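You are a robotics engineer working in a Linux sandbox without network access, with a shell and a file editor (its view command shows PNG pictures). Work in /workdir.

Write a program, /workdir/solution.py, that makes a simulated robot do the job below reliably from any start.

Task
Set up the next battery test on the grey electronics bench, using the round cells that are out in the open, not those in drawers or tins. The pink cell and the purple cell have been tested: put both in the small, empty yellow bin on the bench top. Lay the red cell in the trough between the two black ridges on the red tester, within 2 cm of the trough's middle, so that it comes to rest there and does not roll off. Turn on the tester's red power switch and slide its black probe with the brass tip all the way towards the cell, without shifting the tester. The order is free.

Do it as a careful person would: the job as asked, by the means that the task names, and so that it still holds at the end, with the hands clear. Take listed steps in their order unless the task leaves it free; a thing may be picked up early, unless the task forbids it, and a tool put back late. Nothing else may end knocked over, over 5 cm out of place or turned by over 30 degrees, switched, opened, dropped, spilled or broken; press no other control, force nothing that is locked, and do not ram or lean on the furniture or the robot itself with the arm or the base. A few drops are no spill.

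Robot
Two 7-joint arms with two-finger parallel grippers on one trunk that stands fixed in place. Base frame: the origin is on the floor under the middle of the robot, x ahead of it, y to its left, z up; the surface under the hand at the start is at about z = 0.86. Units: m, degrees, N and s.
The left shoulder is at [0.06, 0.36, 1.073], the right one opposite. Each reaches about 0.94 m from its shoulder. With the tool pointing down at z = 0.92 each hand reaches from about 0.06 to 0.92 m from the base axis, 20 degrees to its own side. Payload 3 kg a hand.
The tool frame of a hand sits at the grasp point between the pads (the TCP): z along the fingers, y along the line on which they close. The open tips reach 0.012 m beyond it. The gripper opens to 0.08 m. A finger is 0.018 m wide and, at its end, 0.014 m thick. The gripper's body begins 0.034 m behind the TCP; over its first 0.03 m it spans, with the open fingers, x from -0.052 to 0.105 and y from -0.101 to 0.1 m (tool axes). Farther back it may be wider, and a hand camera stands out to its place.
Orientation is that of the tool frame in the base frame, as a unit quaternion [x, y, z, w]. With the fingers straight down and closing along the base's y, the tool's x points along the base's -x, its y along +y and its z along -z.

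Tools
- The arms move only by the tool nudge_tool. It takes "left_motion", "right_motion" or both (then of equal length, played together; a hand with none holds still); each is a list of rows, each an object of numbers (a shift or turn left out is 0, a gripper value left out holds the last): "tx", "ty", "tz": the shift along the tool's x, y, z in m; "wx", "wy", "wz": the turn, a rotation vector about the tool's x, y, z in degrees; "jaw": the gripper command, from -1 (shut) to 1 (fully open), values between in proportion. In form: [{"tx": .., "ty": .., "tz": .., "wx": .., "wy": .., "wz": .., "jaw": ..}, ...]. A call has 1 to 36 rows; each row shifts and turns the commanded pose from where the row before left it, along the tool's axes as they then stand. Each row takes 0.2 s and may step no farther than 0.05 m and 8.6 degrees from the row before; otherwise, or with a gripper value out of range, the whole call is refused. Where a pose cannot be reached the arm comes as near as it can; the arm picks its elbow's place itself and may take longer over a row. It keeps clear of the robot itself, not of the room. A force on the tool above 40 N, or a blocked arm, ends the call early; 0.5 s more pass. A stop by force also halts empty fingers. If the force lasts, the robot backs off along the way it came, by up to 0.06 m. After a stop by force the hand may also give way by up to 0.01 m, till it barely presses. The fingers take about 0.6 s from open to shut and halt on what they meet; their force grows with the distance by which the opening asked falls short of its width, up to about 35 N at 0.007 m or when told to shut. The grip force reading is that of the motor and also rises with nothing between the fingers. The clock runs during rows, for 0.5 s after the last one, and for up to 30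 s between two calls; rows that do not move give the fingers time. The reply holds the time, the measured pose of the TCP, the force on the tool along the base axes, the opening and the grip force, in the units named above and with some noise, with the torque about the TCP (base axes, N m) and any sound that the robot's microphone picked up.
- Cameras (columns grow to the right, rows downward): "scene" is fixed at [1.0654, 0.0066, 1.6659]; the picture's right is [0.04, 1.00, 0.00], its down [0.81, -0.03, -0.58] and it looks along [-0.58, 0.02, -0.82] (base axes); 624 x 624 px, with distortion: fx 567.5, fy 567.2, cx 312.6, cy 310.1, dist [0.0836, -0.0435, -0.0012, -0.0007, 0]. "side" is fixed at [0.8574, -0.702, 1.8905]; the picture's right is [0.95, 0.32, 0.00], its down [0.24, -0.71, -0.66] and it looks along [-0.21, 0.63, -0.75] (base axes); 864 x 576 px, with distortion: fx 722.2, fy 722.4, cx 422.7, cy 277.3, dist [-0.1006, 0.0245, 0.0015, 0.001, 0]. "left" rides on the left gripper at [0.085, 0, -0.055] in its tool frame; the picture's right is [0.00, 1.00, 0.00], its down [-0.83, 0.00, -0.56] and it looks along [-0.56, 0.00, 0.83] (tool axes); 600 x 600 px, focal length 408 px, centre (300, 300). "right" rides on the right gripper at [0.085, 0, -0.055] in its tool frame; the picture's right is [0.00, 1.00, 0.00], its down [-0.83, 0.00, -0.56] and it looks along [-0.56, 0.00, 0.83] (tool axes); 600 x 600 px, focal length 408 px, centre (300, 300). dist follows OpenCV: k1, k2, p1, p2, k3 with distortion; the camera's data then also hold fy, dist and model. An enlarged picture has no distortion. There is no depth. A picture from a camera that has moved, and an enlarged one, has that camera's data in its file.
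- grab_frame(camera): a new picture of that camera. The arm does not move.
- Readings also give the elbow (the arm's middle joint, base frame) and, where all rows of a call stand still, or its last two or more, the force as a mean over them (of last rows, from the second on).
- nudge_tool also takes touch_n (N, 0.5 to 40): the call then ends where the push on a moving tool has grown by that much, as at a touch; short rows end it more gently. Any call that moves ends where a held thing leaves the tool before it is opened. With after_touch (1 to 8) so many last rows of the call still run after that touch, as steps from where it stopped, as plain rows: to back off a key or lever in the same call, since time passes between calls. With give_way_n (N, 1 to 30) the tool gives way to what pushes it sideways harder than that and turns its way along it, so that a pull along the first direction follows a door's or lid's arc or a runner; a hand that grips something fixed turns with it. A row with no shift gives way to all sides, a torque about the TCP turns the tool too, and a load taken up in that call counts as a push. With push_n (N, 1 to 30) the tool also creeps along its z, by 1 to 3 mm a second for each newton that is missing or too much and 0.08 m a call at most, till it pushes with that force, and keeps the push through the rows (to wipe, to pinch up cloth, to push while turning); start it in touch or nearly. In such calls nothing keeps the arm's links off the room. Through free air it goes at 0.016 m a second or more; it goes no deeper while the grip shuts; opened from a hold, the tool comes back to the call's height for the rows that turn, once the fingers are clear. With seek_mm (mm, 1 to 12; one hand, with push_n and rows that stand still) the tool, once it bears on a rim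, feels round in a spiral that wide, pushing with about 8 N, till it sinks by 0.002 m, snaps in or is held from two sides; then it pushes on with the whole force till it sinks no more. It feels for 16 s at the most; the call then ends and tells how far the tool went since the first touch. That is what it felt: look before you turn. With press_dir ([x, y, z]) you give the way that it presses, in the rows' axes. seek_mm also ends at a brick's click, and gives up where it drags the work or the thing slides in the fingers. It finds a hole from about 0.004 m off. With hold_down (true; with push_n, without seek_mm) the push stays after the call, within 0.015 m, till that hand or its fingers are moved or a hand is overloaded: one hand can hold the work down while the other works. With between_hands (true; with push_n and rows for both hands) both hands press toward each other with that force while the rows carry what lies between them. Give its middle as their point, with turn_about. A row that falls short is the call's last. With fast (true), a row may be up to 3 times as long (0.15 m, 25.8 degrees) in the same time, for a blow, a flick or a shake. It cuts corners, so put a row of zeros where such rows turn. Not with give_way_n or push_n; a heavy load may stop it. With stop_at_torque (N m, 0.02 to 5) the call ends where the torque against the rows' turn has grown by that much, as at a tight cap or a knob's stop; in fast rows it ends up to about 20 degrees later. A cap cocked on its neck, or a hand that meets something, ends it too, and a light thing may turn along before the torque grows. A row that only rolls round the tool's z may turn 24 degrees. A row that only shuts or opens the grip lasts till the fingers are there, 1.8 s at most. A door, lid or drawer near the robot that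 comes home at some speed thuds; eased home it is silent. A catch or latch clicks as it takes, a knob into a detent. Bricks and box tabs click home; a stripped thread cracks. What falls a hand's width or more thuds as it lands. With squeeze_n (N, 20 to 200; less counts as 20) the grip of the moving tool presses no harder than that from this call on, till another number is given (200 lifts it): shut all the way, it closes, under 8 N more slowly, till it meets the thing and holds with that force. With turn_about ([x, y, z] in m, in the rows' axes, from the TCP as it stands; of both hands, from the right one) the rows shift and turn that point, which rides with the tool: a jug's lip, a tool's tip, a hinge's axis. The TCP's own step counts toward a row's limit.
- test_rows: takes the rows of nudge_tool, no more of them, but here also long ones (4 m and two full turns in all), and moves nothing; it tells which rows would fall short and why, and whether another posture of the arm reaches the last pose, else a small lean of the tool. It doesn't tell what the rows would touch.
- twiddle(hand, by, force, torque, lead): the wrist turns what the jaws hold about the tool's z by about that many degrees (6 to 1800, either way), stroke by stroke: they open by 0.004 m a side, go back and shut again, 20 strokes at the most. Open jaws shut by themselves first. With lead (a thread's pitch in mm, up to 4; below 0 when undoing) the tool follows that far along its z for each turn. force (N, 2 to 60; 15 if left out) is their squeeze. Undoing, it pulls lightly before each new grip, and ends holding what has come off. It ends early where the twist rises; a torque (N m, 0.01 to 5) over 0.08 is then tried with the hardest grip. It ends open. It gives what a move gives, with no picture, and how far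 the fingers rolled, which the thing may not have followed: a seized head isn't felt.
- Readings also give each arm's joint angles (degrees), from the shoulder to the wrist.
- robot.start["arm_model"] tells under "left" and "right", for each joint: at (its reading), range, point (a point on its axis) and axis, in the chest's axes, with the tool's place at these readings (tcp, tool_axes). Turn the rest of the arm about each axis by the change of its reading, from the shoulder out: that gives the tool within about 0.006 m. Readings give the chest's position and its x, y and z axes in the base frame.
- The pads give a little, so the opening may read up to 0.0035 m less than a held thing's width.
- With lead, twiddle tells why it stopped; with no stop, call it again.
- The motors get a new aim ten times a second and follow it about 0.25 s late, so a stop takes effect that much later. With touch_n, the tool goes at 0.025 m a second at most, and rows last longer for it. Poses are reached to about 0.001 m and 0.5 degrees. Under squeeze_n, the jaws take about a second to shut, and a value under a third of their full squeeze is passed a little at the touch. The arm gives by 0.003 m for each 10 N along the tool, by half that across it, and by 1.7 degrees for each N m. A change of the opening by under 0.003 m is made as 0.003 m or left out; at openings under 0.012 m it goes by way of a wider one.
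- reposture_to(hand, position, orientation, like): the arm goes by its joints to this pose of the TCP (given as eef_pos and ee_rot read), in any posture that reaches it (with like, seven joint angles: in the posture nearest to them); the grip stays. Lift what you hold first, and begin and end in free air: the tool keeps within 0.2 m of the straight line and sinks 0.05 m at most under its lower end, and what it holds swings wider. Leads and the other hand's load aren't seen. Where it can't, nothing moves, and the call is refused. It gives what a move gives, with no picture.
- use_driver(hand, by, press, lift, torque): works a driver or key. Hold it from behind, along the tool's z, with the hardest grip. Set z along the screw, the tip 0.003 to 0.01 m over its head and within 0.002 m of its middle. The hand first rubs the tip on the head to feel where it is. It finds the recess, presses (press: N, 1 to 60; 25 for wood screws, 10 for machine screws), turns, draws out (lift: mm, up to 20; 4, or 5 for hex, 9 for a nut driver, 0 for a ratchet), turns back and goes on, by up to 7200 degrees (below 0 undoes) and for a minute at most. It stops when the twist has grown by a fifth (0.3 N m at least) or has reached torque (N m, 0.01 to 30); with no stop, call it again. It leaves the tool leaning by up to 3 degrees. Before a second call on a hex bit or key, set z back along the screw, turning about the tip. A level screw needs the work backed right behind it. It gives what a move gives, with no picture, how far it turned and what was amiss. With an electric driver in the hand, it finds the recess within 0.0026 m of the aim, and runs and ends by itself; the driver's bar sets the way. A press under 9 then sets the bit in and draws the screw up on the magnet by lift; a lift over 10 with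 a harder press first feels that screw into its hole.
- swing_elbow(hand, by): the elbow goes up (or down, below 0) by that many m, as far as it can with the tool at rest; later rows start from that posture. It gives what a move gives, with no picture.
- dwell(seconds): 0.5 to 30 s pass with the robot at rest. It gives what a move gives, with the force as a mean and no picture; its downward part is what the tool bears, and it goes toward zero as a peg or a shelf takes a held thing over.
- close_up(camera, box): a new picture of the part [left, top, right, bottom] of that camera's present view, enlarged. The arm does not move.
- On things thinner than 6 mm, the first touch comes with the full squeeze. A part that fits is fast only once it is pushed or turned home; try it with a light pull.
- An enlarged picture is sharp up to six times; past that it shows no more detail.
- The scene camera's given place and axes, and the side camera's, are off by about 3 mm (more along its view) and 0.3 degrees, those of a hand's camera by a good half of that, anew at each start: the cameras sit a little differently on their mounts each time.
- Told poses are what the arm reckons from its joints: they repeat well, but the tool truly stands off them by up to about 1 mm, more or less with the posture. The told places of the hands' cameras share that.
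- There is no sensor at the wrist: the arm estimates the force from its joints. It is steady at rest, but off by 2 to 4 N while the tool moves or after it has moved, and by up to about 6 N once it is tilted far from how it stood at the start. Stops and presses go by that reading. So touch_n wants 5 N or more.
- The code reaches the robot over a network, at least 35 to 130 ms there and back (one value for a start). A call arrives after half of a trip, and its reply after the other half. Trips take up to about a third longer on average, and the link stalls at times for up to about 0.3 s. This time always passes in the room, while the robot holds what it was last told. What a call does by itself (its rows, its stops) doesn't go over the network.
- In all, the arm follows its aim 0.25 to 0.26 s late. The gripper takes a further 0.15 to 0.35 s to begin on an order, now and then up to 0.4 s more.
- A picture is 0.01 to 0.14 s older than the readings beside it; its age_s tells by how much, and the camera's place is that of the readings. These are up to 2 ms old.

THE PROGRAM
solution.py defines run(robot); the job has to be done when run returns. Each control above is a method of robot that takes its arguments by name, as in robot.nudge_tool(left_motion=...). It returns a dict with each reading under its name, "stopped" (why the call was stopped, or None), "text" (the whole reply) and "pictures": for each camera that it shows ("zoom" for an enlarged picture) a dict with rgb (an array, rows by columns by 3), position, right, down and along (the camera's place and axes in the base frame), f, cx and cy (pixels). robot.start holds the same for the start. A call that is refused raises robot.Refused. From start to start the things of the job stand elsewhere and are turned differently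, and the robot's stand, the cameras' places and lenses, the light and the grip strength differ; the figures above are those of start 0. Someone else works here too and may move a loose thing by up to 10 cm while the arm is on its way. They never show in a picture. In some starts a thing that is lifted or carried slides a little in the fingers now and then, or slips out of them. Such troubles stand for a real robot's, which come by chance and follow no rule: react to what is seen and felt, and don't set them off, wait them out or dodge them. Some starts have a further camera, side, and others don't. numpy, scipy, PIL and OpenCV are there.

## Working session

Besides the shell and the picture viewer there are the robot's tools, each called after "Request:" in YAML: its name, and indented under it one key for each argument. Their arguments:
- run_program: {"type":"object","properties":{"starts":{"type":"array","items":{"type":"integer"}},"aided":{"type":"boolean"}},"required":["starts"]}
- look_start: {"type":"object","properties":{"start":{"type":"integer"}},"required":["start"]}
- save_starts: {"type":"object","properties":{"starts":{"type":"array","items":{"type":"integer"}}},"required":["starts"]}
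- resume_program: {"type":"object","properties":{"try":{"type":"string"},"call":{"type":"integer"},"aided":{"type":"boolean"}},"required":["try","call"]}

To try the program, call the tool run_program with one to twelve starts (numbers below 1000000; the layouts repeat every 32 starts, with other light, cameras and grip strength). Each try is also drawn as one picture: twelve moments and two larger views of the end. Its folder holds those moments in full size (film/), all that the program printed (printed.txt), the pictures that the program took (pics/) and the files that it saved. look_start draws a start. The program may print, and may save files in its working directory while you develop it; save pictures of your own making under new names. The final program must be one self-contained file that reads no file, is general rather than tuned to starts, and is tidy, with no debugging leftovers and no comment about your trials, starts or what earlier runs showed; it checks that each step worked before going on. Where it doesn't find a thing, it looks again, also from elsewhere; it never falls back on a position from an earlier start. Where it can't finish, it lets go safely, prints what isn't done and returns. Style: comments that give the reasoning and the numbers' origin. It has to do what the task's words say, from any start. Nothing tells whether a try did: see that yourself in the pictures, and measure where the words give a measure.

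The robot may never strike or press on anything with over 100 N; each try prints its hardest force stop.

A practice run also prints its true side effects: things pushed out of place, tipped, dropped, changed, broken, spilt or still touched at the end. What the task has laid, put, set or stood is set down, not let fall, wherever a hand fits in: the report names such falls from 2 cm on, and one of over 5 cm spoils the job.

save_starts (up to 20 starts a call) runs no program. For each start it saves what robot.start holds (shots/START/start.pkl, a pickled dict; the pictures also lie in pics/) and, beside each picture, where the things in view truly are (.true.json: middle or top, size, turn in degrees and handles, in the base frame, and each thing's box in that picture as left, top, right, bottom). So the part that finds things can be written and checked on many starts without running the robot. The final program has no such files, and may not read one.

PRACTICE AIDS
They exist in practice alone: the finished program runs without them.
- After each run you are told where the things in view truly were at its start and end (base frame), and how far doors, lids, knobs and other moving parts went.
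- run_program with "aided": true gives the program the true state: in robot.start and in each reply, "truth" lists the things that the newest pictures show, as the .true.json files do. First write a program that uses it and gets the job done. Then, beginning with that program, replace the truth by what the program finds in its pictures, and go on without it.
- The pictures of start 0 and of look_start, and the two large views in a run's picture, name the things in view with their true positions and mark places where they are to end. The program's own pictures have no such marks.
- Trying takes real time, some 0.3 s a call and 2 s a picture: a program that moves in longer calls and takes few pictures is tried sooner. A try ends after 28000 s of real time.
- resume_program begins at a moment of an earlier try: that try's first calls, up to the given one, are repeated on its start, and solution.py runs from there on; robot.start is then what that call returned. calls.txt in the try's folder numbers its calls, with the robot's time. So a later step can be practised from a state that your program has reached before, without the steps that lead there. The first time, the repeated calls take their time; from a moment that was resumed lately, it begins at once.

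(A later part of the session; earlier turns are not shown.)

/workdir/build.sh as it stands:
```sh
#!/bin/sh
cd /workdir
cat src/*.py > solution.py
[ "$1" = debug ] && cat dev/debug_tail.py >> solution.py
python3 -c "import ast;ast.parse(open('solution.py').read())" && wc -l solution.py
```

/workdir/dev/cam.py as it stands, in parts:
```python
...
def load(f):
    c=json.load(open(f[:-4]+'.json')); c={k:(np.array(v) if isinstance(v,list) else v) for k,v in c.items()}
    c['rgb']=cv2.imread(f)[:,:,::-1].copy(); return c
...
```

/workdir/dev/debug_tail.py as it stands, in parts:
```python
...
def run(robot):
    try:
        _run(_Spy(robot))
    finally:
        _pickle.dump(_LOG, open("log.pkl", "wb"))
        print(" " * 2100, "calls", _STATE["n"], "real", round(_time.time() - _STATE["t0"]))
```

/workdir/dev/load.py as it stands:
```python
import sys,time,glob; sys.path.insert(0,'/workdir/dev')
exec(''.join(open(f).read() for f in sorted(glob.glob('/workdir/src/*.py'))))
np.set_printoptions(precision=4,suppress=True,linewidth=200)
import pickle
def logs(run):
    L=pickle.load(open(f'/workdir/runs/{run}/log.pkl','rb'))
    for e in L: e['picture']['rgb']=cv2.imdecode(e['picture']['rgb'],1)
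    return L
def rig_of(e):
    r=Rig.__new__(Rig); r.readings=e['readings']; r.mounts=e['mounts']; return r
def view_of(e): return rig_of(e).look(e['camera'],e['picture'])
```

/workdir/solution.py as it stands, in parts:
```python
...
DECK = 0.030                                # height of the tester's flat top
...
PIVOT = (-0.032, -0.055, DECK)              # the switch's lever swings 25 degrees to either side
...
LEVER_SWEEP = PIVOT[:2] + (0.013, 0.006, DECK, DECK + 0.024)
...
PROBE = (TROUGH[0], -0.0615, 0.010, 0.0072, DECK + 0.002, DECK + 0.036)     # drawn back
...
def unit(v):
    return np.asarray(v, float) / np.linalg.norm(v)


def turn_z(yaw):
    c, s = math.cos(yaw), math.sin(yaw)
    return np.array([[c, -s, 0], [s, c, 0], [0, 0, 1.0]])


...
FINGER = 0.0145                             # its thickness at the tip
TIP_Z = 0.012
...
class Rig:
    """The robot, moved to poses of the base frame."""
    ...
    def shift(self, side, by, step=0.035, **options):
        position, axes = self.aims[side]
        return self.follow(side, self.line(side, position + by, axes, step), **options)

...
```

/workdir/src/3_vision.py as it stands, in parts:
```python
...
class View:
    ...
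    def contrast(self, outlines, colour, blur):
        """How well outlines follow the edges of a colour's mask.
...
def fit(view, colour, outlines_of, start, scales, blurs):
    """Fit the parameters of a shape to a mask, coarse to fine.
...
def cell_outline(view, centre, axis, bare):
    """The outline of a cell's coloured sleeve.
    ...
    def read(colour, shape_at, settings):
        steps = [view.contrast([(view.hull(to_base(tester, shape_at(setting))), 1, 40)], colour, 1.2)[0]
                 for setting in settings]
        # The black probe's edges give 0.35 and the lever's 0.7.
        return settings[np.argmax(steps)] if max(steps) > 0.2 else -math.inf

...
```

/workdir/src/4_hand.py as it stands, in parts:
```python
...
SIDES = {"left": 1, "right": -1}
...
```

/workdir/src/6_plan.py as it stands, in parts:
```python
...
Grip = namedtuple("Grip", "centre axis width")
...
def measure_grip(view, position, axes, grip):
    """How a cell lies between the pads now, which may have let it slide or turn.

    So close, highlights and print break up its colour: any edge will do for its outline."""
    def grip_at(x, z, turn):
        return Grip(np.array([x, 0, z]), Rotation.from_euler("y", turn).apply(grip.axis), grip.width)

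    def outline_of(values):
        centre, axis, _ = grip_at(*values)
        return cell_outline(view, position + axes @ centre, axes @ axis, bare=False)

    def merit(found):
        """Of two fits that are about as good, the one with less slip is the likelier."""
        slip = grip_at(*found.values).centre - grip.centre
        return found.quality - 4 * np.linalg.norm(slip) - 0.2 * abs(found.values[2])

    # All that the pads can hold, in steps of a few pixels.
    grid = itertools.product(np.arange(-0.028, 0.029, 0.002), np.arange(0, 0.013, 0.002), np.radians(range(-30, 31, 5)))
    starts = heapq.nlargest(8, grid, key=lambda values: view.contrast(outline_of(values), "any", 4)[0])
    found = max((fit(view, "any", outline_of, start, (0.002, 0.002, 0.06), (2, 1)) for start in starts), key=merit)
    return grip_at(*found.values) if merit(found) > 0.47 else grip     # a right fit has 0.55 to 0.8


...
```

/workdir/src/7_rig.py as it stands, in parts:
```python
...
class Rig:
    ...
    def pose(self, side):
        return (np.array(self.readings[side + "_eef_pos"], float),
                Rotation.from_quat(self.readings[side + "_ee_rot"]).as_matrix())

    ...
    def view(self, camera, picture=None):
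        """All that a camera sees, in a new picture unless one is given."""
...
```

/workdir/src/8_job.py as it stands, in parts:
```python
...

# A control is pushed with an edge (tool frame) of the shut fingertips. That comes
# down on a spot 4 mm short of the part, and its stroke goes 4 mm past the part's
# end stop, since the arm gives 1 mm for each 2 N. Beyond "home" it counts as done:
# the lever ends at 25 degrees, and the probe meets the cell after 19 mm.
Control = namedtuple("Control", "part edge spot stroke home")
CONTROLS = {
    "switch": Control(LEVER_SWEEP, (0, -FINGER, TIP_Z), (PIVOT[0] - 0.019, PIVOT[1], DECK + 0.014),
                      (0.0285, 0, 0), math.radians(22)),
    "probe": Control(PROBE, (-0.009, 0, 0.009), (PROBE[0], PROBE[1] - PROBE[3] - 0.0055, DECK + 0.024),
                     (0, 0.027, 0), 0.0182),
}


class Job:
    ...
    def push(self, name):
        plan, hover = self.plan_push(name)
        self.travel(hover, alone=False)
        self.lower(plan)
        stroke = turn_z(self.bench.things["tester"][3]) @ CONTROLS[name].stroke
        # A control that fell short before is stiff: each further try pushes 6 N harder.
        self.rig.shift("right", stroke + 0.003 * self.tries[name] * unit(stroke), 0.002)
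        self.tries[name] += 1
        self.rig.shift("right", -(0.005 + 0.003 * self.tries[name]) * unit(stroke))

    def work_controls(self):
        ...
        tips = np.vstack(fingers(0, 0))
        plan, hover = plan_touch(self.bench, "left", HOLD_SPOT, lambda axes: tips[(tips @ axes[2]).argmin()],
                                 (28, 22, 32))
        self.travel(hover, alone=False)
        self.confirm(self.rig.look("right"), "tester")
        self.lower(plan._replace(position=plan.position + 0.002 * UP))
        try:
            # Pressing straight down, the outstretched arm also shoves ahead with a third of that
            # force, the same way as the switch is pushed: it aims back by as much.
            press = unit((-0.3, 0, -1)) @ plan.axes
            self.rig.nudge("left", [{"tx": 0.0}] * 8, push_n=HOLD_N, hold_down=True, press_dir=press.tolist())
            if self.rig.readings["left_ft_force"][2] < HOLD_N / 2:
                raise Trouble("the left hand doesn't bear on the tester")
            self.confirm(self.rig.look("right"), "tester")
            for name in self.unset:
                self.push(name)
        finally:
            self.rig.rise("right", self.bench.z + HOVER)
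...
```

View /tmp/a.png

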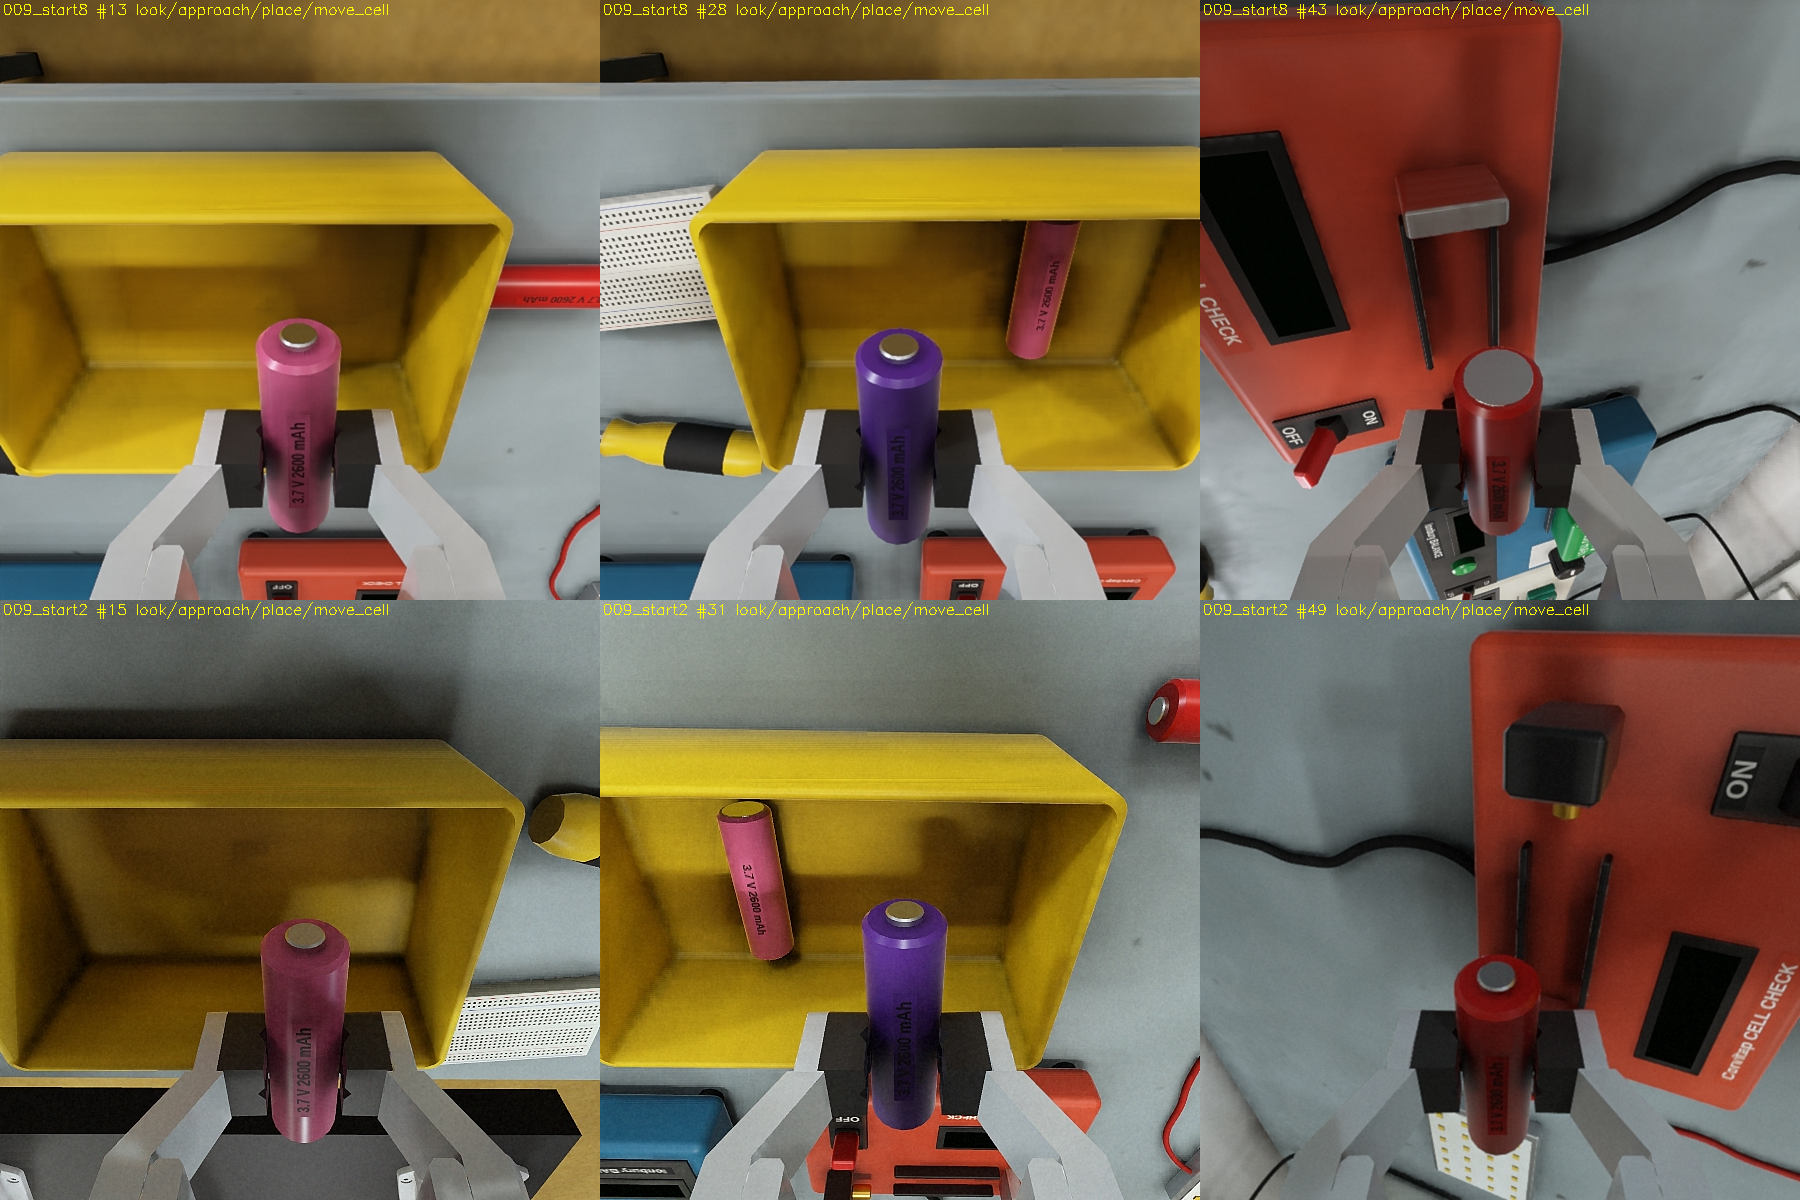

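```bash
cd /workdir && cat > dev/t_inhand2.py <<'EOF'
exec(open('/workdir/dev/load.py').read())
import os
def cases():
    if os.path.exists('/tmp/inhand.pkl') and len(sys.argv)<2: return pickle.load(open('/tmp/inhand.pkl','rb'))
    out=[]
    for run in sorted(sum((glob.glob(f'/workdir/runs/{a}*') for a in sys.argv[1:]),[])):
        run=run.split('/')[-1]; k=0
        for e in logs(run):
            if e['held'] and e['camera'] in SIDES and e['truth']:
                e['run']=run; out.append(e)
    pickle.dump(out,open('/tmp/inhand.pkl','wb')); return out
def variant(view, position, axes, grip, cap):
    def grip_at(x, z, turn):
        return Grip(np.array([x, 0, z]), Rotation.from_euler("y", turn).apply(grip.axis), grip.width)
    def outline_of(values):
        centre, axis, _ = grip_at(*values)
        o=cell_outline(view, position + axes @ centre, axes @ axis, bare=False)
        return o
    def merit(found):
        slip = grip_at(*found.values).centre - grip.centre
        return found.quality - 4 * np.linalg.norm(slip) - 0.2 * abs(found.values[2])
    grid = itertools.product(np.arange(-0.028, 0.029, 0.002), np.arange(0, 0.013, 0.002), np.radians(range(-30, 31, 5)))
    starts = heapq.nlargest(8, grid, key=lambda values: view.contrast(outline_of(values), "any", 4)[0])
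    starts += [(grip.centre[0], grip.centre[2]+dz, 0) for dz in (0,0.003)]
    fits=[fit(view, "any", outline_of, start, (0.002, 0.002, 0.06), (2, 1)) for start in starts]
    return [(merit(f),f.quality,grip_at(*f.values)) for f in fits]
for e in cases():
    h=e['camera']; r=rig_of(e); p,R=r.pose(h); v=r.view(h,e['picture']); g0=Grip(*e['held'][1])
    c=p+R@g0.centre
    true=(min((np.array(t['centre']) for t in e['truth'] if t['name']=='lithium cell'),key=lambda q:np.linalg.norm(q-c))-p)@R*1000
    fs=variant(v,p,R,g0,False)
    s=f"{e['run']}:{e['n']:3d} {e['held'][0]:6s} true {true[[0,2]].round(1)}"
    for m,q,g in (max(fs[:8],key=lambda f:f[0]),max(fs[8:],key=lambda f:f[0])):
        s+=f" | m{m:.2f} q{q:.2f} err {(g.centre*1000-true)[[0,2]].round(1)} turn {math.degrees(math.asin(g.axis[2])-math.asin(g0.axis[2])):.0f}"
    print(s,flush=True)
EOF
time python3 dev/t_inhand2.py 008_start3 008_start5 008_start12 009
```

```text
008_start12: 13 pink   true [-1.   2.4] | m0.79 q0.82 err [1.2 0.6] turn -4 | m0.79 q0.82 err [1.2 0.6] turn -4
008_start12: 28 purple true [-19.    7.4] | m0.78 q0.79 err [ 1.5 -0.4] turn -0 | m0.78 q0.79 err [ 1.5 -0.4] turn -0
008_start12: 46 red    true [2.  6.2] | m0.72 q0.73 err [ 0.  -0.7] turn -1 | m0.72 q0.73 err [ 0.1 -0.7] turn -0
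008_start3: 15 pink   true [1.3 9.6] | m0.72 q0.73 err [-0.2 -0.1] turn 0 | m0.72 q0.73 err [-0.3 -0. ] turn 0
008_start3: 30 purple true [-1.2  9.4] | m0.72 q0.74 err [0.6 0.7] turn -0 | m0.71 q0.74 err [0.7 0.4] turn -0
008_start3: 47 red    true [2.  3.6] | m0.70 q0.71 err [-0.7  0.1] turn -0 | m0.70 q0.71 err [-0.7  0.1] turn -0
008_start5: 13 pink   true [1.5 8.5] | m0.79 q0.80 err [-1.4 -0.2] turn -0 | m0.79 q0.80 err [-1.5 -0.1] turn -0
008_start5: 28 purple true [0.3 5.7] | m0.74 q0.74 err [-0.7 -0.7] turn -1 | m0.74 q0.74 err [-0.7 -0.7] turn -1
008_start5: 44 red    true [1.8 6.2] | m0.67 q0.68 err [-0.8 -0.1] turn -0 | m0.67 q0.68 err [-1.2  0.3] turn -0
009_start10: 15 pink   true [0.9 5.9] | m0.80 q0.81 err [-1.1 -0.3] turn -0 | m0.80 q0.81 err [-1.1 -0.3] turn -1
009_start10: 30 purple true [1.1 6.2] | m0.80 q0.81 err [-2.1  0.8] turn -0 | m0.80 q0.81 err [-2.   0.7] turn -0
009_start10: 46 red    true [2.1 6.4] | m0.74 q0.75 err [-0.6 -0.5] turn -1 | m0.74 q0.75 err [-0.6 -0.5] turn -1
009_start11: 13 pink   true [2.9 5.6] | m0.71 q0.72 err [-1. -1.] turn -1 | m0.71 q0.72 err [-1. -1.] turn -1
009_start11: 28 purple true [1.1 9.1] | m0.82 q0.83 err [ 0.1 -2.3] turn -0 | m0.82 q0.83 err [ 0.1 -2.2] turn -0
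009_start11: 44 red    true [0.6 3.4] | m0.74 q0.75 err [-1.  2.] turn 0 | m0.74 q0.75 err [-1.  2.] turn 0
009_start2: 15 pink   true [0.8 7.5] | m0.79 q0.81 err [-1.1  0.7] turn 0 | m0.79 q0.81 err [-1.1  0.7] turn 0
009_start2: 31 purple true [ 3.2 11.7] | m0.77 q0.81 err [-1.4  0. ] turn 4 | m0.68 q0.71 err [-5.6  0.1] turn -1
009_start2: 49 red    true [-7.7  6.6] | m0.66 q0.68 err [-0.7 -0.2] turn -3 | m0.66 q0.68 err [-0.7 -0.2] turn -3
009_start4: 13 pink   true [-8.2  5.3] | m0.78 q0.80 err [ 0.8 -1.1] turn -1 | m0.78 q0.79 err [ 0.9 -1.2] turn -1
009_start4: 28 purple true [0.8 8.3] | m0.79 q0.79 err [ 0.9 -0.3] turn 0 | m0.79 q0.79 err [ 1.  -0.3] turn 0
009_start4: 44 red    true [1.9 5.7] | m0.76 q0.77 err [ 0.3 -0.1] turn -1 | m0.76 q0.77 err [ 0.1 -0. ] turn -1
009_start6: 13 pink   true [-1.3  8.1] | m0.72 q0.72 err [0.9 0.1] turn -0 | m0.72 q0.72 err [0.9 0.1] turn -0
009_start6: 28 purple true [-2.  10.4] | m0.74 q0.75 err [0.6 0.6] turn -1 | m0.74 q0.75 err [0.6 0.6] turn -1
009_start6: 44 red    true [1.1 5.5] | m0.73 q0.74 err [-0.5  0.2] turn 0 | m0.73 q0.74 err [-0.5  0.2] turn 0
009_start7: 13 pink   true [2.1 5.4] | m0.74 q0.75 err [-0.7 -1.6] turn -1 | m0.74 q0.75 err [-0.7 -1.6] turn -1
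009_start7: 28 purple true [-0.2  8.6] | m0.72 q0.72 err [-0.3  0.3] turn -0 | m0.72 q0.72 err [-0.5  0.4] turn 0
009_start7: 44 red    true [1.9 5.9] | m0.72 q0.73 err [-1. -0.] turn -0 | m0.72 q0.73 err [-1.1 -0. ] turn -0
009_start8: 13 pink   true [1.9 7.7] | m0.81 q0.81 err [-1.4  0.2] turn 0 | m0.81 q0.81 err [-1.4  0.3] turn 0
009_start8: 28 purple true [0.8 5.4] | m0.62 q0.72 err [2.2 6.6] turn -21 | m0.77 q0.78 err [ 0.2 -1.1] turn -1
009_start8: 43 red    true [-2.6  4.6] | m0.71 q0.73 err [-0.3  0. ] turn -0 | m0.71 q0.73 err [-0.2 -0. ] turn -1
009_start9: 13 pink   true [1.7 6.1] | m0.78 q0.79 err [-1.2 -0.5] turn -1 | m0.78 q0.79 err [-1.2 -0.5] turn -1
009_start9: 32 purple true [-1.2  5.9] | m0.79 q0.79 err [1.  0.1] turn -0 | m0.79 q0.79 err [1.  0.1] turn -0
009_start9: 48 red    true [-0.7  5.8] | m0.77 q0.78 err [ 0.4 -0.7] turn -1 | m0.77 q0.78 err [ 0.4 -0.7] turn -1
real	0m22.606s
user	0m22.686s
sys	0m0.136s
```

```bash
cd /workdir && cat > dev/sub.py <<'EOF'
def sub(f,a,b):
    f='/workdir/'+f
    s=open(f).read(); assert s.count(a)==1,(f,a,s.count(a)); open(f,'w').write(s.replace(a,b))
EOF
python3 - <<'EOF'
exec(open('/workdir/dev/sub.py').read())
sub('src/6_plan.py','''    found = max((fit(view''','''    starts.append((grip.centre[0], grip.centre[2], 0))
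    found = max((fit(view''')
sub('src/8_job.py','''# A control is pushed with an edge (tool frame) of the shut fingertips. That comes
# down on a spot 4 mm short of the part, and its stroke goes 4 mm past the part's
# end stop, since the arm gives 1 mm for each 2 N. Beyond "home" it counts as done:
# the lever ends at 25 degrees, and the probe meets the cell after 19 mm.
Control = namedtuple("Control", "part edge spot stroke home")
CONTROLS = {
    "switch": Control(LEVER_SWEEP, (0, -FINGER, TIP_Z), (PIVOT[0] - 0.019, PIVOT[1], DECK + 0.014),
                      (0.0285, 0, 0), math.radians(22)),
    "probe": Control(PROBE, (-0.009, 0, 0.009), (PROBE[0], PROBE[1] - PROBE[3] - 0.0055, DECK + 0.024),
                     (0, 0.027, 0), 0.0182),
}''','''# A control is pushed with an edge (tool frame) of the shut fingertips. That comes
# down on a spot 4 mm short of the part, and its stroke leads to the part's end stop.
# The arm gives 1 mm for each 2 to 3 N, so a further press of 10 to 15 N takes the
# part home. The lever then leans away and is pressed down as much as ahead, which
# also holds the tester. Beyond "home" a control counts as done: the lever ends at
# 25 degrees, and the probe meets the cell after 19 mm.
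Control = namedtuple("Control", "part edge spot stroke press home")
CONTROLS = {
    "switch": Control(LEVER_SWEEP, (0, -FINGER, TIP_Z), (PIVOT[0] - 0.019, PIVOT[1], DECK + 0.015),
                      (0.024, 0, 0), (0.002, 0, -0.007), math.radians(22)),
    "probe": Control(PROBE, (-0.009, 0, 0.009), (PROBE[0], PROBE[1] - PROBE[3] - 0.0055, DECK + 0.024),
                     (0, 0.023, 0), (0, 0.004, 0), 0.0182),
}''')
sub('src/8_job.py','''        stroke = turn_z(self.bench.things["tester"][3]) @ CONTROLS[name].stroke
        # A control that fell short before is stiff: each further try pushes 6 N harder.
        self.rig.shift("right", stroke + 0.003 * self.tries[name] * unit(stroke), 0.002)
        self.tries[name] += 1
        self.rig.shift("right", -(0.005 + 0.003 * self.tries[name]) * unit(stroke))
''','''        turn = turn_z(self.bench.things["tester"][3])
        # A control that fell short before is stiff: further tries press up to twice as hard.
        stroke, press = turn @ CONTROLS[name].stroke, turn @ CONTROLS[name].press * min(1 + self.tries[name] / 2, 2)
        self.tries[name] += 1
        if self.rig.shift("right", stroke, 0.002):
            self.rig.shift("right", press, 0.002)
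        self.rig.shift("right", -press - 0.004 * unit(stroke))
''')
sub('src/8_job.py','''force, the same way as the switch is pushed: it aims back by as much.
            press = unit((-0.3, 0, -1))''','''force, the same way as the switch is pushed. Aimed a little back, it pulls by some 4 N.
            press = unit((-0.22, 0, -1))''')
EOF
cat > dev/steps_tail.py <<'EOF'

_shift = Rig.shift
def _shift_steps(self, side, by, step=0.035, **o):
    if step != 0.002:
        return _shift(self, side, by, step, **o)
    n = math.ceil(np.linalg.norm(by) / 0.003)
    print("  STEPS")
    return all(_shift(self, side, by / n, step) for _ in range(n))
Rig.shift = _shift_steps
EOF
sed -i 's/print(" " \* 2100, "calls"/print(" " * 2600, "calls"/' dev/debug_tail.py; ./build.sh debug; cat dev/steps_tail.py >> solution.py
```

```text
1359 solution.py
```

Request:
run_program:
  starts: [9,41,13,14,15,16,19,1000]
  aided: true

```text
start 9: the program ran to its end; ended at 241 s after 132 calls; force stops 0; side effects: none; picture: runs/010_start9/film.png
truly, at the start (base frame, m): lithium cell middle [0.695, 0.098, 0.869], turned 116.0 degrees; bin top [0.546, -0.026, 0.864], turned -100.0 degrees; lithium cell middle [0.58, 0.17, 0.869], turned -168.0 degrees; lithium cell middle [0.56, 0.1, 0.869], turned -90.0 degrees; tester trough top [0.835, 0.023, 0.89], turned -90.0 degrees; cell tester power switch middle [0.773, -0.035, 0.903], turned to -0.0 degrees (shut 0.0, open 50.0); cell tester probe middle [0.835, -0.042, 0.908], slid to 0.0 (shut 0.0, open 0.02); panel jack middle [0.61, 0.35, 0.87], turned -90.0 degrees; lithium cell middle [0.52, 0.45, 0.869], turned 180.0 degrees; panel lead middle [0.693, 0.216, 0.863]; memory chip middle [0.514, -0.284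, 0.864], turned -102.0 degrees; breadboard middle [0.532, -0.185, 0.864], turned -83.0 degrees; bench power supply power switch middle [0.787, 0.445, 0.917], turned to -0.0 degrees (shut 0.0, open 50.0); screwdriver middle [0.632, -0.239, 0.871], turned -103.0 degrees; lithium cell middle [0.52, 0.53, 0.869], turned 180.0 degrees; memory chip middle [0.513, -0.367, 0.864], turned -80.0 degrees
truly, at the end (base frame, m): lithium cell middle [0.514, -0.02, 0.873], turned 80.0 degrees; bin top [0.546, -0.026, 0.864], turned -100.0 degrees; lithium cell middle [0.572, -0.032, 0.873], turned -100.0 degrees; lithium cell middle [0.835, 0.029, 0.899], turned -90.0 degrees; tester trough top [0.835, 0.023, 0.89], turned -90.0 degrees; cell tester power switch middle [0.783, -0.035, 0.903], turned to 48.2 degrees (shut 0.0, open 50.0); cell tester probe middle [0.835, -0.023, 0.908], slid to 0.019 (shut 0.0, open 0.02); potentiometer middle [0.513, -0.429, 0.871], turned -78.0 degrees; capacitor middle [0.511, -0.49, 0.875], turned -80.0 degrees; lithium cell middle [0.52, 0.45, 0.869], turned 180.0 degrees; memory chip middle [0.513, -0.367, 0.864], turned -80.0 degrees; lithium cell middle [0.52, 0.53, 0.869], turned 180.0 degrees; servo middle [0.602, -0.374, 0.874], turned -86.0 degrees; memory chip middle [0.514, -0.284, 0.864], turned -102.0 degrees; control knob middle [0.611, -0.432, 0.868], turned -77.0 degrees; panel jack middle [0.61, 0.35, 0.87], turned -90.0 degrees
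truly, parts that move: cell tester power switch turns from 0 (shut) to 50 (open) degrees: -0 at the start, -0 to 48.2 on the way, 48.2 at the end; cell tester probe slides from 0 (shut) to 20 (open) mm: 0 at the start, 0 to 19.2 on the way, 19 at the end; bench power supply power switch turns from 0 (shut) to 50 (open) degrees: -0 at the start, -0 to -0 on the way, -0 at the end; pack charger start button slides from 0 (shut) to 3 (open) mm: -0 at the start, -0 to -0 on the way, -0 at the end; pack charger power switch turns from 0 (shut) to 50 (open) degrees: -0 at the start, -0 to -0 on the way, -0 at the end; pack charger current dial turns from 0 (shut) to 180 (open) degrees: 0 at the start, 0 to 0 on the way, 0 at the end
                                                                                                                                                                                                                                                                                                                                                                                                                                                                                                                                                                                                                                                                                                                                                                                                                                                                                                                                                                                                                                                                                                                                                                                                                                                                                                                                                                                                                                                                                                                                                                                                                                                                                                                              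                                                                                                                                                                                                                                                                                                                                                                                                                                                                                                                                                                                                                                                                                                                                                                                                                                                   calls 132 real 412

start 41: the program ran to its end; ended at 196 s after 107 calls; force stops 0; side effects: none; picture: runs/010_start41/film.png
truly, at the start (base frame, m): lithium cell middle [0.695, 0.098, 0.869], turned 116.0 degrees; bin top [0.546, -0.026, 0.864], turned -100.0 degrees; lithium cell middle [0.58, 0.17, 0.869], turned -168.0 degrees; lithium cell middle [0.56, 0.1, 0.869], turned -90.0 degrees; tester trough top [0.835, 0.023, 0.89], turned -90.0 degrees; cell tester power switch middle [0.773, -0.035, 0.903], turned to -0.0 degrees (shut 0.0, open 50.0); cell tester probe middle [0.835, -0.042, 0.908], slid to 0.0 (shut 0.0, open 0.02); panel jack middle [0.61, 0.35, 0.87], turned -90.0 degrees; lithium cell middle [0.52, 0.45, 0.869], turned 180.0 degrees; panel lead middle [0.693, 0.216, 0.863]; breadboard middle [0.532, -0.185, 0.864], turned -83.0 degrees; bench power supply power switch middle [0.787, 0.445, 0.917], turned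 to -0.0 degrees (shut 0.0, open 50.0); screwdriver middle [0.632, -0.239, 0.871], turned -103.0 degrees; memory chip middle [0.514, -0.284, 0.864], turned -102.0 degrees; parts bin middle [0.546, -0.026, 0.89], turned -100.0 degrees; lithium cell middle [0.52, 0.53, 0.869], turned 180.0 degrees
truly, at the end (base frame, m): lithium cell middle [0.515, -0.017, 0.873], turned 80.0 degrees; bin top [0.546, -0.026, 0.864], turned -100.0 degrees; lithium cell middle [0.569, -0.028, 0.873], turned -101.0 degrees; lithium cell middle [0.835, 0.029, 0.899], turned -93.0 degrees; tester trough top [0.835, 0.023, 0.89], turned -90.0 degrees; cell tester power switch middle [0.783, -0.035, 0.903], turned to 50.0 degrees (shut 0.0, open 50.0); cell tester probe middle [0.835, -0.023, 0.908], slid to 0.0184 (shut 0.0, open 0.02); potentiometer middle [0.513, -0.429, 0.871], turned -78.0 degrees; capacitor middle [0.511, -0.49, 0.875], turned -80.0 degrees; lithium cell middle [0.52, 0.45, 0.869], turned 180.0 degrees; memory chip middle [0.513, -0.367, 0.864], turned -80.0 degrees; lithium cell middle [0.52, 0.53, 0.869], turned 180.0 degrees; servo middle [0.602, -0.374, 0.874], turned -86.0 degrees; memory chip middle [0.514, -0.284, 0.864], turned -102.0 degrees; control knob middle [0.611, -0.432, 0.868], turned -77.0 degrees; panel jack middle [0.61, 0.35, 0.87], turned -90.0 degrees
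truly, parts that move: cell tester power switch turns from 0 (shut) to 50 (open) degrees: -0 at the start, -0 to 50 on the way, 50 at the end; cell tester probe slides from 0 (shut) to 20 (open) mm: 0 at the start, 0 to 18.7 on the way, 18.4 at the end; bench power supply power switch turns from 0 (shut) to 50 (open) degrees: -0 at the start, -0 to -0 on the way, -0 at the end; pack charger start button slides from 0 (shut) to 3 (open) mm: -0 at the start, -0 to -0 on the way, -0 at the end; pack charger power switch turns from 0 (shut) to 50 (open) degrees: -0 at the start, -0 to -0 on the way, -0 at the end; pack charger current dial turns from 0 (shut) to 180 (open) degrees: 0 at the start, 0 to 0 on the way, 0 at the end
                                                                                                                                                                                                                                                                                                                                                                                                                                                                                                                                                                                                                                                                                                                                                                                                                                                                                                                                                                                                                                                                                                                                                                                                                                                                                                                                                                                                                                                                                                                                                                                                                                                                                                                                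                                                                                                                                                                                                                                                                                                                                                                                                                                                                                                                                                                                                                                                                                                                                                                                                                                                 calls 107 real 342

start 13: the program ran to its end; ended at 246 s after 136 calls; force stops 0; side effects: none; picture: runs/010_start13/film.png
truly, at the start (base frame, m): lithium cell middle [0.658, 0.157, 0.869], turned 159.0 degrees; bin top [0.613, -0.086, 0.864], turned 120.0 degrees; lithium cell middle [0.549, 0.14, 0.869], turned -54.0 degrees; lithium cell middle [0.56, 0.05, 0.869], turned -90.0 degrees; tester trough top [0.835, -0.027, 0.89], turned -90.0 degrees; cell tester power switch middle [0.773, -0.085, 0.903], turned to -0.0 degrees (shut 0.0, open 50.0); cell tester probe middle [0.835, -0.092, 0.908], slid to 0.0 (shut 0.0, open 0.02); breadboard middle [0.532, -0.235, 0.864], turned -83.0 degrees; parts bin middle [0.613, -0.086, 0.89], turned 120.0 degrees; panel jack middle [0.61, 0.3, 0.87], turned -90.0 degrees; screwdriver middle [0.632, -0.289, 0.871], turned -103.0 degrees; memory chip middle [0.514, -0.334, 0.864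], turned -102.0 degrees; lithium cell middle [0.52, 0.4, 0.869], turned 180.0 degrees; panel lead middle [0.693, 0.166, 0.863]; memory chip middle [0.513, -0.417, 0.864], turned -80.0 degrees; servo middle [0.602, -0.424, 0.874], turned -86.0 degrees
truly, at the end (base frame, m): lithium cell middle [0.643, -0.071, 0.873], turned 119.0 degrees; bin top [0.613, -0.086, 0.864], turned 120.0 degrees; lithium cell middle [0.591, -0.102, 0.873], turned -61.0 degrees; lithium cell middle [0.833, -0.021, 0.899], turned -90.0 degrees; tester trough top [0.835, -0.027, 0.89], turned -90.0 degrees; cell tester power switch middle [0.783, -0.085, 0.903], turned to 50.0 degrees (shut 0.0, open 50.0); cell tester probe middle [0.835, -0.073, 0.908], slid to 0.019 (shut 0.0, open 0.02); lithium cell middle [0.52, 0.4, 0.869], turned 180.0 degrees; memory chip middle [0.513, -0.417, 0.864], turned -80.0 degrees; lithium cell middle [0.52, 0.48, 0.869], turned 180.0 degrees; potentiometer middle [0.513, -0.479, 0.871], turned -78.0 degrees; memory chip middle [0.514, -0.334, 0.864], turned -102.0 degrees; capacitor middle [0.511, -0.54, 0.875], turned -80.0 degrees; servo middle [0.602, -0.424, 0.874], turned -86.0 degrees; control knob middle [0.611, -0.482, 0.868], turned -77.0 degrees; panel jack middle [0.61, 0.3, 0.87], turned -90.0 degrees
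truly, parts that move: cell tester power switch turns from 0 (shut) to 50 (open) degrees: -0 at the start, -0 to 50 on the way, 50 at the end; cell tester probe slides from 0 (shut) to 20 (open) mm: 0 at the start, 0 to 19.1 on the way, 19 at the end; pack charger start button slides from 0 (shut) to 3 (open) mm: -0 at the start, -0 to -0 on the way, -0 at the end; pack charger power switch turns from 0 (shut) to 50 (open) degrees: -0 at the start, -0 to -0 on the way, -0 at the end; pack charger current dial turns from 0 (shut) to 180 (open) degrees: 0 at the start, 0 to 0 on the way, 0 at the end
                                                                                                                                                                                                                                                                                                                                                                                                                                                                                                                                                                                                                                                                                                                                                                                                                                                                                                                                                                                                                                                                                                                                                                                                                                                                                                                                                                                                                                                                                                                                                                                                                                                                                                                                                                                                                                                                 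                                                                                                                                                                                                                                                                                                                                                                                                                                                                                                                                                                                                                                                                                                                calls 136 real 415

start 14: the program ran to its end; ended at 195 s after 102 calls; force stops 0; side effects: none; picture: runs/010_start14/film.png
truly, at the start (base frame, m): lithium cell middle [0.638, 0.105, 0.869], turned 34.0 degrees; bin top [0.564, -0.096, 0.864], turned 65.0 degrees; lithium cell middle [0.545, 0.143, 0.869], turned -1.0 degrees; lithium cell middle [0.56, 0.05, 0.869], turned -90.0 degrees; tester trough top [0.835, -0.027, 0.89], turned -90.0 degrees; cell tester power switch middle [0.773, -0.085, 0.903], turned to -0.0 degrees (shut 0.0, open 50.0); cell tester probe middle [0.835, -0.091, 0.908], slid to 0.0 (shut 0.0, open 0.02); breadboard middle [0.532, -0.235, 0.864], turned -83.0 degrees; memory chip middle [0.514, -0.333, 0.864], turned -102.0 degrees; panel jack middle [0.61, 0.3, 0.87], turned -90.0 degrees; screwdriver middle [0.632, -0.289, 0.871], turned -103.0 degrees; memory chip middle [0.514, -0.417, 0.864], turned -80.0 degrees; lithium cell middle [0.52, 0.4, 0.869], turned -180.0 degrees; parts bin middle [0.564, -0.096, 0.89],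 turned 65.0 degrees; servo middle [0.603, -0.424, 0.874], turned -86.0 degrees; potentiometer middle [0.513, -0.479, 0.871], turned -78.0 degrees
truly, at the end (base frame, m): lithium cell middle [0.538, -0.084, 0.873], turned 65.0 degrees; bin top [0.564, -0.096, 0.864], turned 65.0 degrees; lithium cell middle [0.579, -0.106, 0.873], turned -115.0 degrees; lithium cell middle [0.833, -0.02, 0.899], turned -90.0 degrees; tester trough top [0.835, -0.027, 0.89], turned -90.0 degrees; cell tester power switch middle [0.783, -0.085, 0.903], turned to 50.0 degrees (shut 0.0, open 50.0); cell tester probe middle [0.835, -0.072, 0.908], slid to 0.019 (shut 0.0, open 0.02); lithium cell middle [0.52, 0.4, 0.869], turned -180.0 degrees; memory chip middle [0.514, -0.417, 0.864], turned -80.0 degrees; lithium cell middle [0.52, 0.48, 0.869], turned -180.0 degrees; potentiometer middle [0.513, -0.479, 0.871], turned -78.0 degrees; memory chip middle [0.514, -0.333, 0.864], turned -102.0 degrees; capacitor middle [0.512, -0.54, 0.875], turned -80.0 degrees; servo middle [0.603, -0.424, 0.874], turned -86.0 degrees; control knob middle [0.611, -0.482, 0.868], turned -77.0 degrees; panel jack middle [0.61, 0.3, 0.87], turned -90.0 degrees
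truly, parts that move: cell tester power switch turns from 0 (shut) to 50 (open) degrees: -0 at the start, -0 to 50 on the way, 50 at the end; cell tester probe slides from 0 (shut) to 20 (open) mm: 0 at the start, 0 to 19.1 on the way, 19 at the end; pack charger start button slides from 0 (shut) to 3 (open) mm: -0 at the start, -0 to -0 on the way, -0 at the end; bench power supply power switch turns from 0 (shut) to 50 (open) degrees: -0 at the start, -0 to -0 on the way, -0 at the end; pack charger power switch turns from 0 (shut) to 50 (open) degrees: -0 at the start, -0 to -0 on the way, -0 at the end; pack charger current dial turns from 0 (shut) to 180 (open) degrees: 0 at the start, 0 to 0 on the way, 0 at the end; bench power supply voltage dial turns from 0 (shut) to 240 (open) degrees: 0 at the start, 0 to 0 on the way, 0 at the end
                                                                                                                                                                                                                                                                                                                                                                                                                                                                                                                                                                                                                                                                                                                                                                                                                                                                                                                                                                                                                                                                                                                                                                                                                                                                                                                                                                                                                                                                                                                                                                                                      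                                                                                                                                                                                                                                                                                                                                                                                                                                                                                                                                                                                                                                                                                                                                                                                                                                                                                                                                                                           calls 102 real 320

start 15: the program ran to its end; ended at 407 s after 219 calls; force stops 0; side effects: none; picture: runs/010_start15/film.png
truly, at the start (base frame, m): lithium cell middle [0.684, 0.209, 0.871], turned -124.0 degrees; bin top [0.559, -0.038, 0.864], turned -59.0 degrees; lithium cell middle [0.56, 0.2, 0.869], turned 180.0 degrees; lithium cell middle [0.563, 0.109, 0.869], turned -90.0 degrees; tester trough top [0.835, 0.023, 0.89], turned -90.0 degrees; cell tester power switch middle [0.773, -0.035, 0.903], turned to -0.0 degrees (shut 0.0, open 50.0); cell tester probe middle [0.835, -0.042, 0.908], slid to 0.0 (shut 0.0, open 0.02); panel jack middle [0.61, 0.35, 0.87], turned -90.0 degrees; screwdriver middle [0.632, -0.239, 0.871], turned -103.0 degrees; breadboard middle [0.532, -0.185, 0.864], turned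 -83.0 degrees; panel lead middle [0.693, 0.216, 0.863]; lithium cell middle [0.52, 0.45, 0.869], turned 180.0 degrees; memory chip middle [0.514, -0.284, 0.864], turned -102.0 degrees; servo middle [0.602, -0.374, 0.874], turned -86.0 degrees; bench power supply power switch middle [0.787, 0.445, 0.917], turned to -0.0 degrees (shut 0.0, open 50.0); parts bin middle [0.559, -0.038, 0.89], turned -59.0 degrees
truly, at the end (base frame, m): lithium cell middle [0.582, -0.022, 0.873], turned -58.0 degrees; bin top [0.559, -0.038, 0.864], turned -59.0 degrees; lithium cell middle [0.536, -0.055, 0.873], turned 121.0 degrees; lithium cell middle [0.838, 0.034, 0.899], turned -89.0 degrees; tester trough top [0.839, 0.027, 0.89], turned -87.0 degrees; cell tester power switch middle [0.791, -0.034, 0.903], turned to 50.0 degrees (shut 0.0, open 50.0); cell tester probe middle [0.842, -0.018, 0.908], slid to 0.0185 (shut 0.0, open 0.02); potentiometer middle [0.513, -0.429, 0.871], turned -78.0 degrees; capacitor middle [0.511, -0.49, 0.875], turned -80.0 degrees; lithium cell middle [0.52, 0.45, 0.869], turned 180.0 degrees; memory chip middle [0.513, -0.367, 0.864], turned -80.0 degrees; lithium cell middle [0.52, 0.53, 0.869], turned 180.0 degrees; servo middle [0.602, -0.374, 0.874], turned -86.0 degrees; memory chip middle [0.514, -0.284, 0.864], turned -102.0 degrees; control knob middle [0.611, -0.432, 0.868], turned -77.0 degrees; panel jack middle [0.61, 0.35, 0.87], turned -90.0 degrees
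truly, parts that move: cell tester power switch turns from 0 (shut) to 50 (open) degrees: -0 at the start, -0 to 50 on the way, 50 at the end; cell tester probe slides from 0 (shut) to 20 (open) mm: 0 at the start, 0 to 18.8 on the way, 18.5 at the end; bench power supply power switch turns from 0 (shut) to 50 (open) degrees: -0 at the start, -0 to -0 on the way, -0 at the end; pack charger start button slides from 0 (shut) to 3 (open) mm: -0 at the start, -0 to -0 on the way, -0 at the end; pack charger power switch turns from 0 (shut) to 50 (open) degrees: -0 at the start, -0 to -0 on the way, -0 at the end; pack charger current dial turns from 0 (shut) to 180 (open) degrees: 0 at the start, 0 to 0 on the way, 0 at the end
                                                                                                                                                                                                                                                                                                                                                                                                                                                                                                                                                                                                                                                                                                                                                                                                                                                                                                                                                                                                                                                                                                                                                                                                                                                                                                                                                                                                                                                                                                                                                                                                                                                                                                                                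                                                                                                                                                                                                                                                                                                                                                                                                                                                                                                                                                                                                                                                                                                                                                                                                                                                 calls 219 real 648

start 16: the program ran to its end; ended at 194 s after 100 calls; force stops 0; side effects: none; picture: runs/010_start16/film.png
truly, at the start (base frame, m): lithium cell middle [0.719, 0.072, 0.869], turned 48.0 degrees; bin top [0.576, -0.1, 0.864], turned -74.0 degrees; lithium cell middle [0.56, 0.15, 0.869], turned 180.0 degrees; lithium cell middle [0.56, 0.05, 0.869], turned -90.0 degrees; tester trough top [0.835, -0.027, 0.89], turned -90.0 degrees; cell tester power switch middle [0.773, -0.085, 0.903], turned to -0.0 degrees (shut 0.0, open 50.0); cell tester probe middle [0.835, -0.092, 0.908], slid to 0.0 (shut 0.0, open 0.02); screwdriver middle [0.632, -0.289, 0.871], turned -103.0 degrees; breadboard middle [0.532, -0.235, 0.864], turned -83.0 degrees; memory chip middle [0.514, -0.334, 0.864], turned -102.0 degrees; servo middle [0.602, -0.424, 0.874], turned -86.0 degrees; pack charger power switch middle [0.815,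 -0.345, 0.914], turned to -0.0 degrees (shut 0.0, open 50.0); memory chip middle [0.513, -0.417, 0.864], turned -80.0 degrees; pack charger start button middle [0.82, -0.278, 0.904], slid to -0.0 (shut 0.0, open 0.003); parts bin middle [0.576, -0.1, 0.89], turned -74.0 degrees; control knob middle [0.611, -0.482, 0.868], turned -77.0 degrees
truly, at the end (base frame, m): lithium cell middle [0.604, -0.096, 0.873], turned 104.0 degrees; bin top [0.576, -0.1, 0.864], turned -74.0 degrees; lithium cell middle [0.551, -0.107, 0.873], turned 106.0 degrees; lithium cell middle [0.837, -0.021, 0.899], turned -90.0 degrees; tester trough top [0.835, -0.027, 0.89], turned -90.0 degrees; cell tester power switch middle [0.783, -0.085, 0.903], turned to 50.0 degrees (shut 0.0, open 50.0); cell tester probe middle [0.835, -0.073, 0.908], slid to 0.019 (shut 0.0, open 0.02); lithium cell middle [0.52, 0.4, 0.869], turned 180.0 degrees; memory chip middle [0.513, -0.417, 0.864], turned -80.0 degrees; lithium cell middle [0.52, 0.48, 0.869], turned 180.0 degrees; potentiometer middle [0.513, -0.479, 0.871], turned -78.0 degrees; memory chip middle [0.514, -0.334, 0.864], turned -102.0 degrees; capacitor middle [0.511, -0.54, 0.875], turned -80.0 degrees; servo middle [0.602, -0.424, 0.874], turned -86.0 degrees; control knob middle [0.611, -0.482, 0.868], turned -77.0 degrees; panel jack middle [0.61, 0.3, 0.87], turned -90.0 degrees
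truly, parts that move: cell tester power switch turns from 0 (shut) to 50 (open) degrees: -0 at the start, -0 to 50 on the way, 50 at the end; cell tester probe slides from 0 (shut) to 20 (open) mm: 0 at the start, 0 to 19.1 on the way, 19 at the end; pack charger power switch turns from 0 (shut) to 50 (open) degrees: -0 at the start, -0 to -0 on the way, -0 at the end; pack charger start button slides from 0 (shut) to 3 (open) mm: -0 at the start, -0 to -0 on the way, -0 at the end; bench power supply power switch turns from 0 (shut) to 50 (open) degrees: -0 at the start, -0 to -0 on the way, -0 at the end; pack charger current dial turns from 0 (shut) to 180 (open) degrees: 0 at the start, 0 to 0 on the way, 0 at the end
                                                                                                                                                                                                                                                                                                                                                                                                                                                                                                                                                                                                                                                                                                                                                                                                                                                                                                                                                                                                                                                                                                                                                                                                                                                                                                                                                                                                                                                                                                                                                                                                                                                                                                                                  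                                                                                                                                                                                                                                                                                                                                                                                                                                                                                                                                                                                                                                                                                                                                                                                                                                               calls 100 real 322

start 19: the program ran to its end; ended at 193 s after 104 calls; force stops 0; side effects: none; picture: runs/010_start19/film.png
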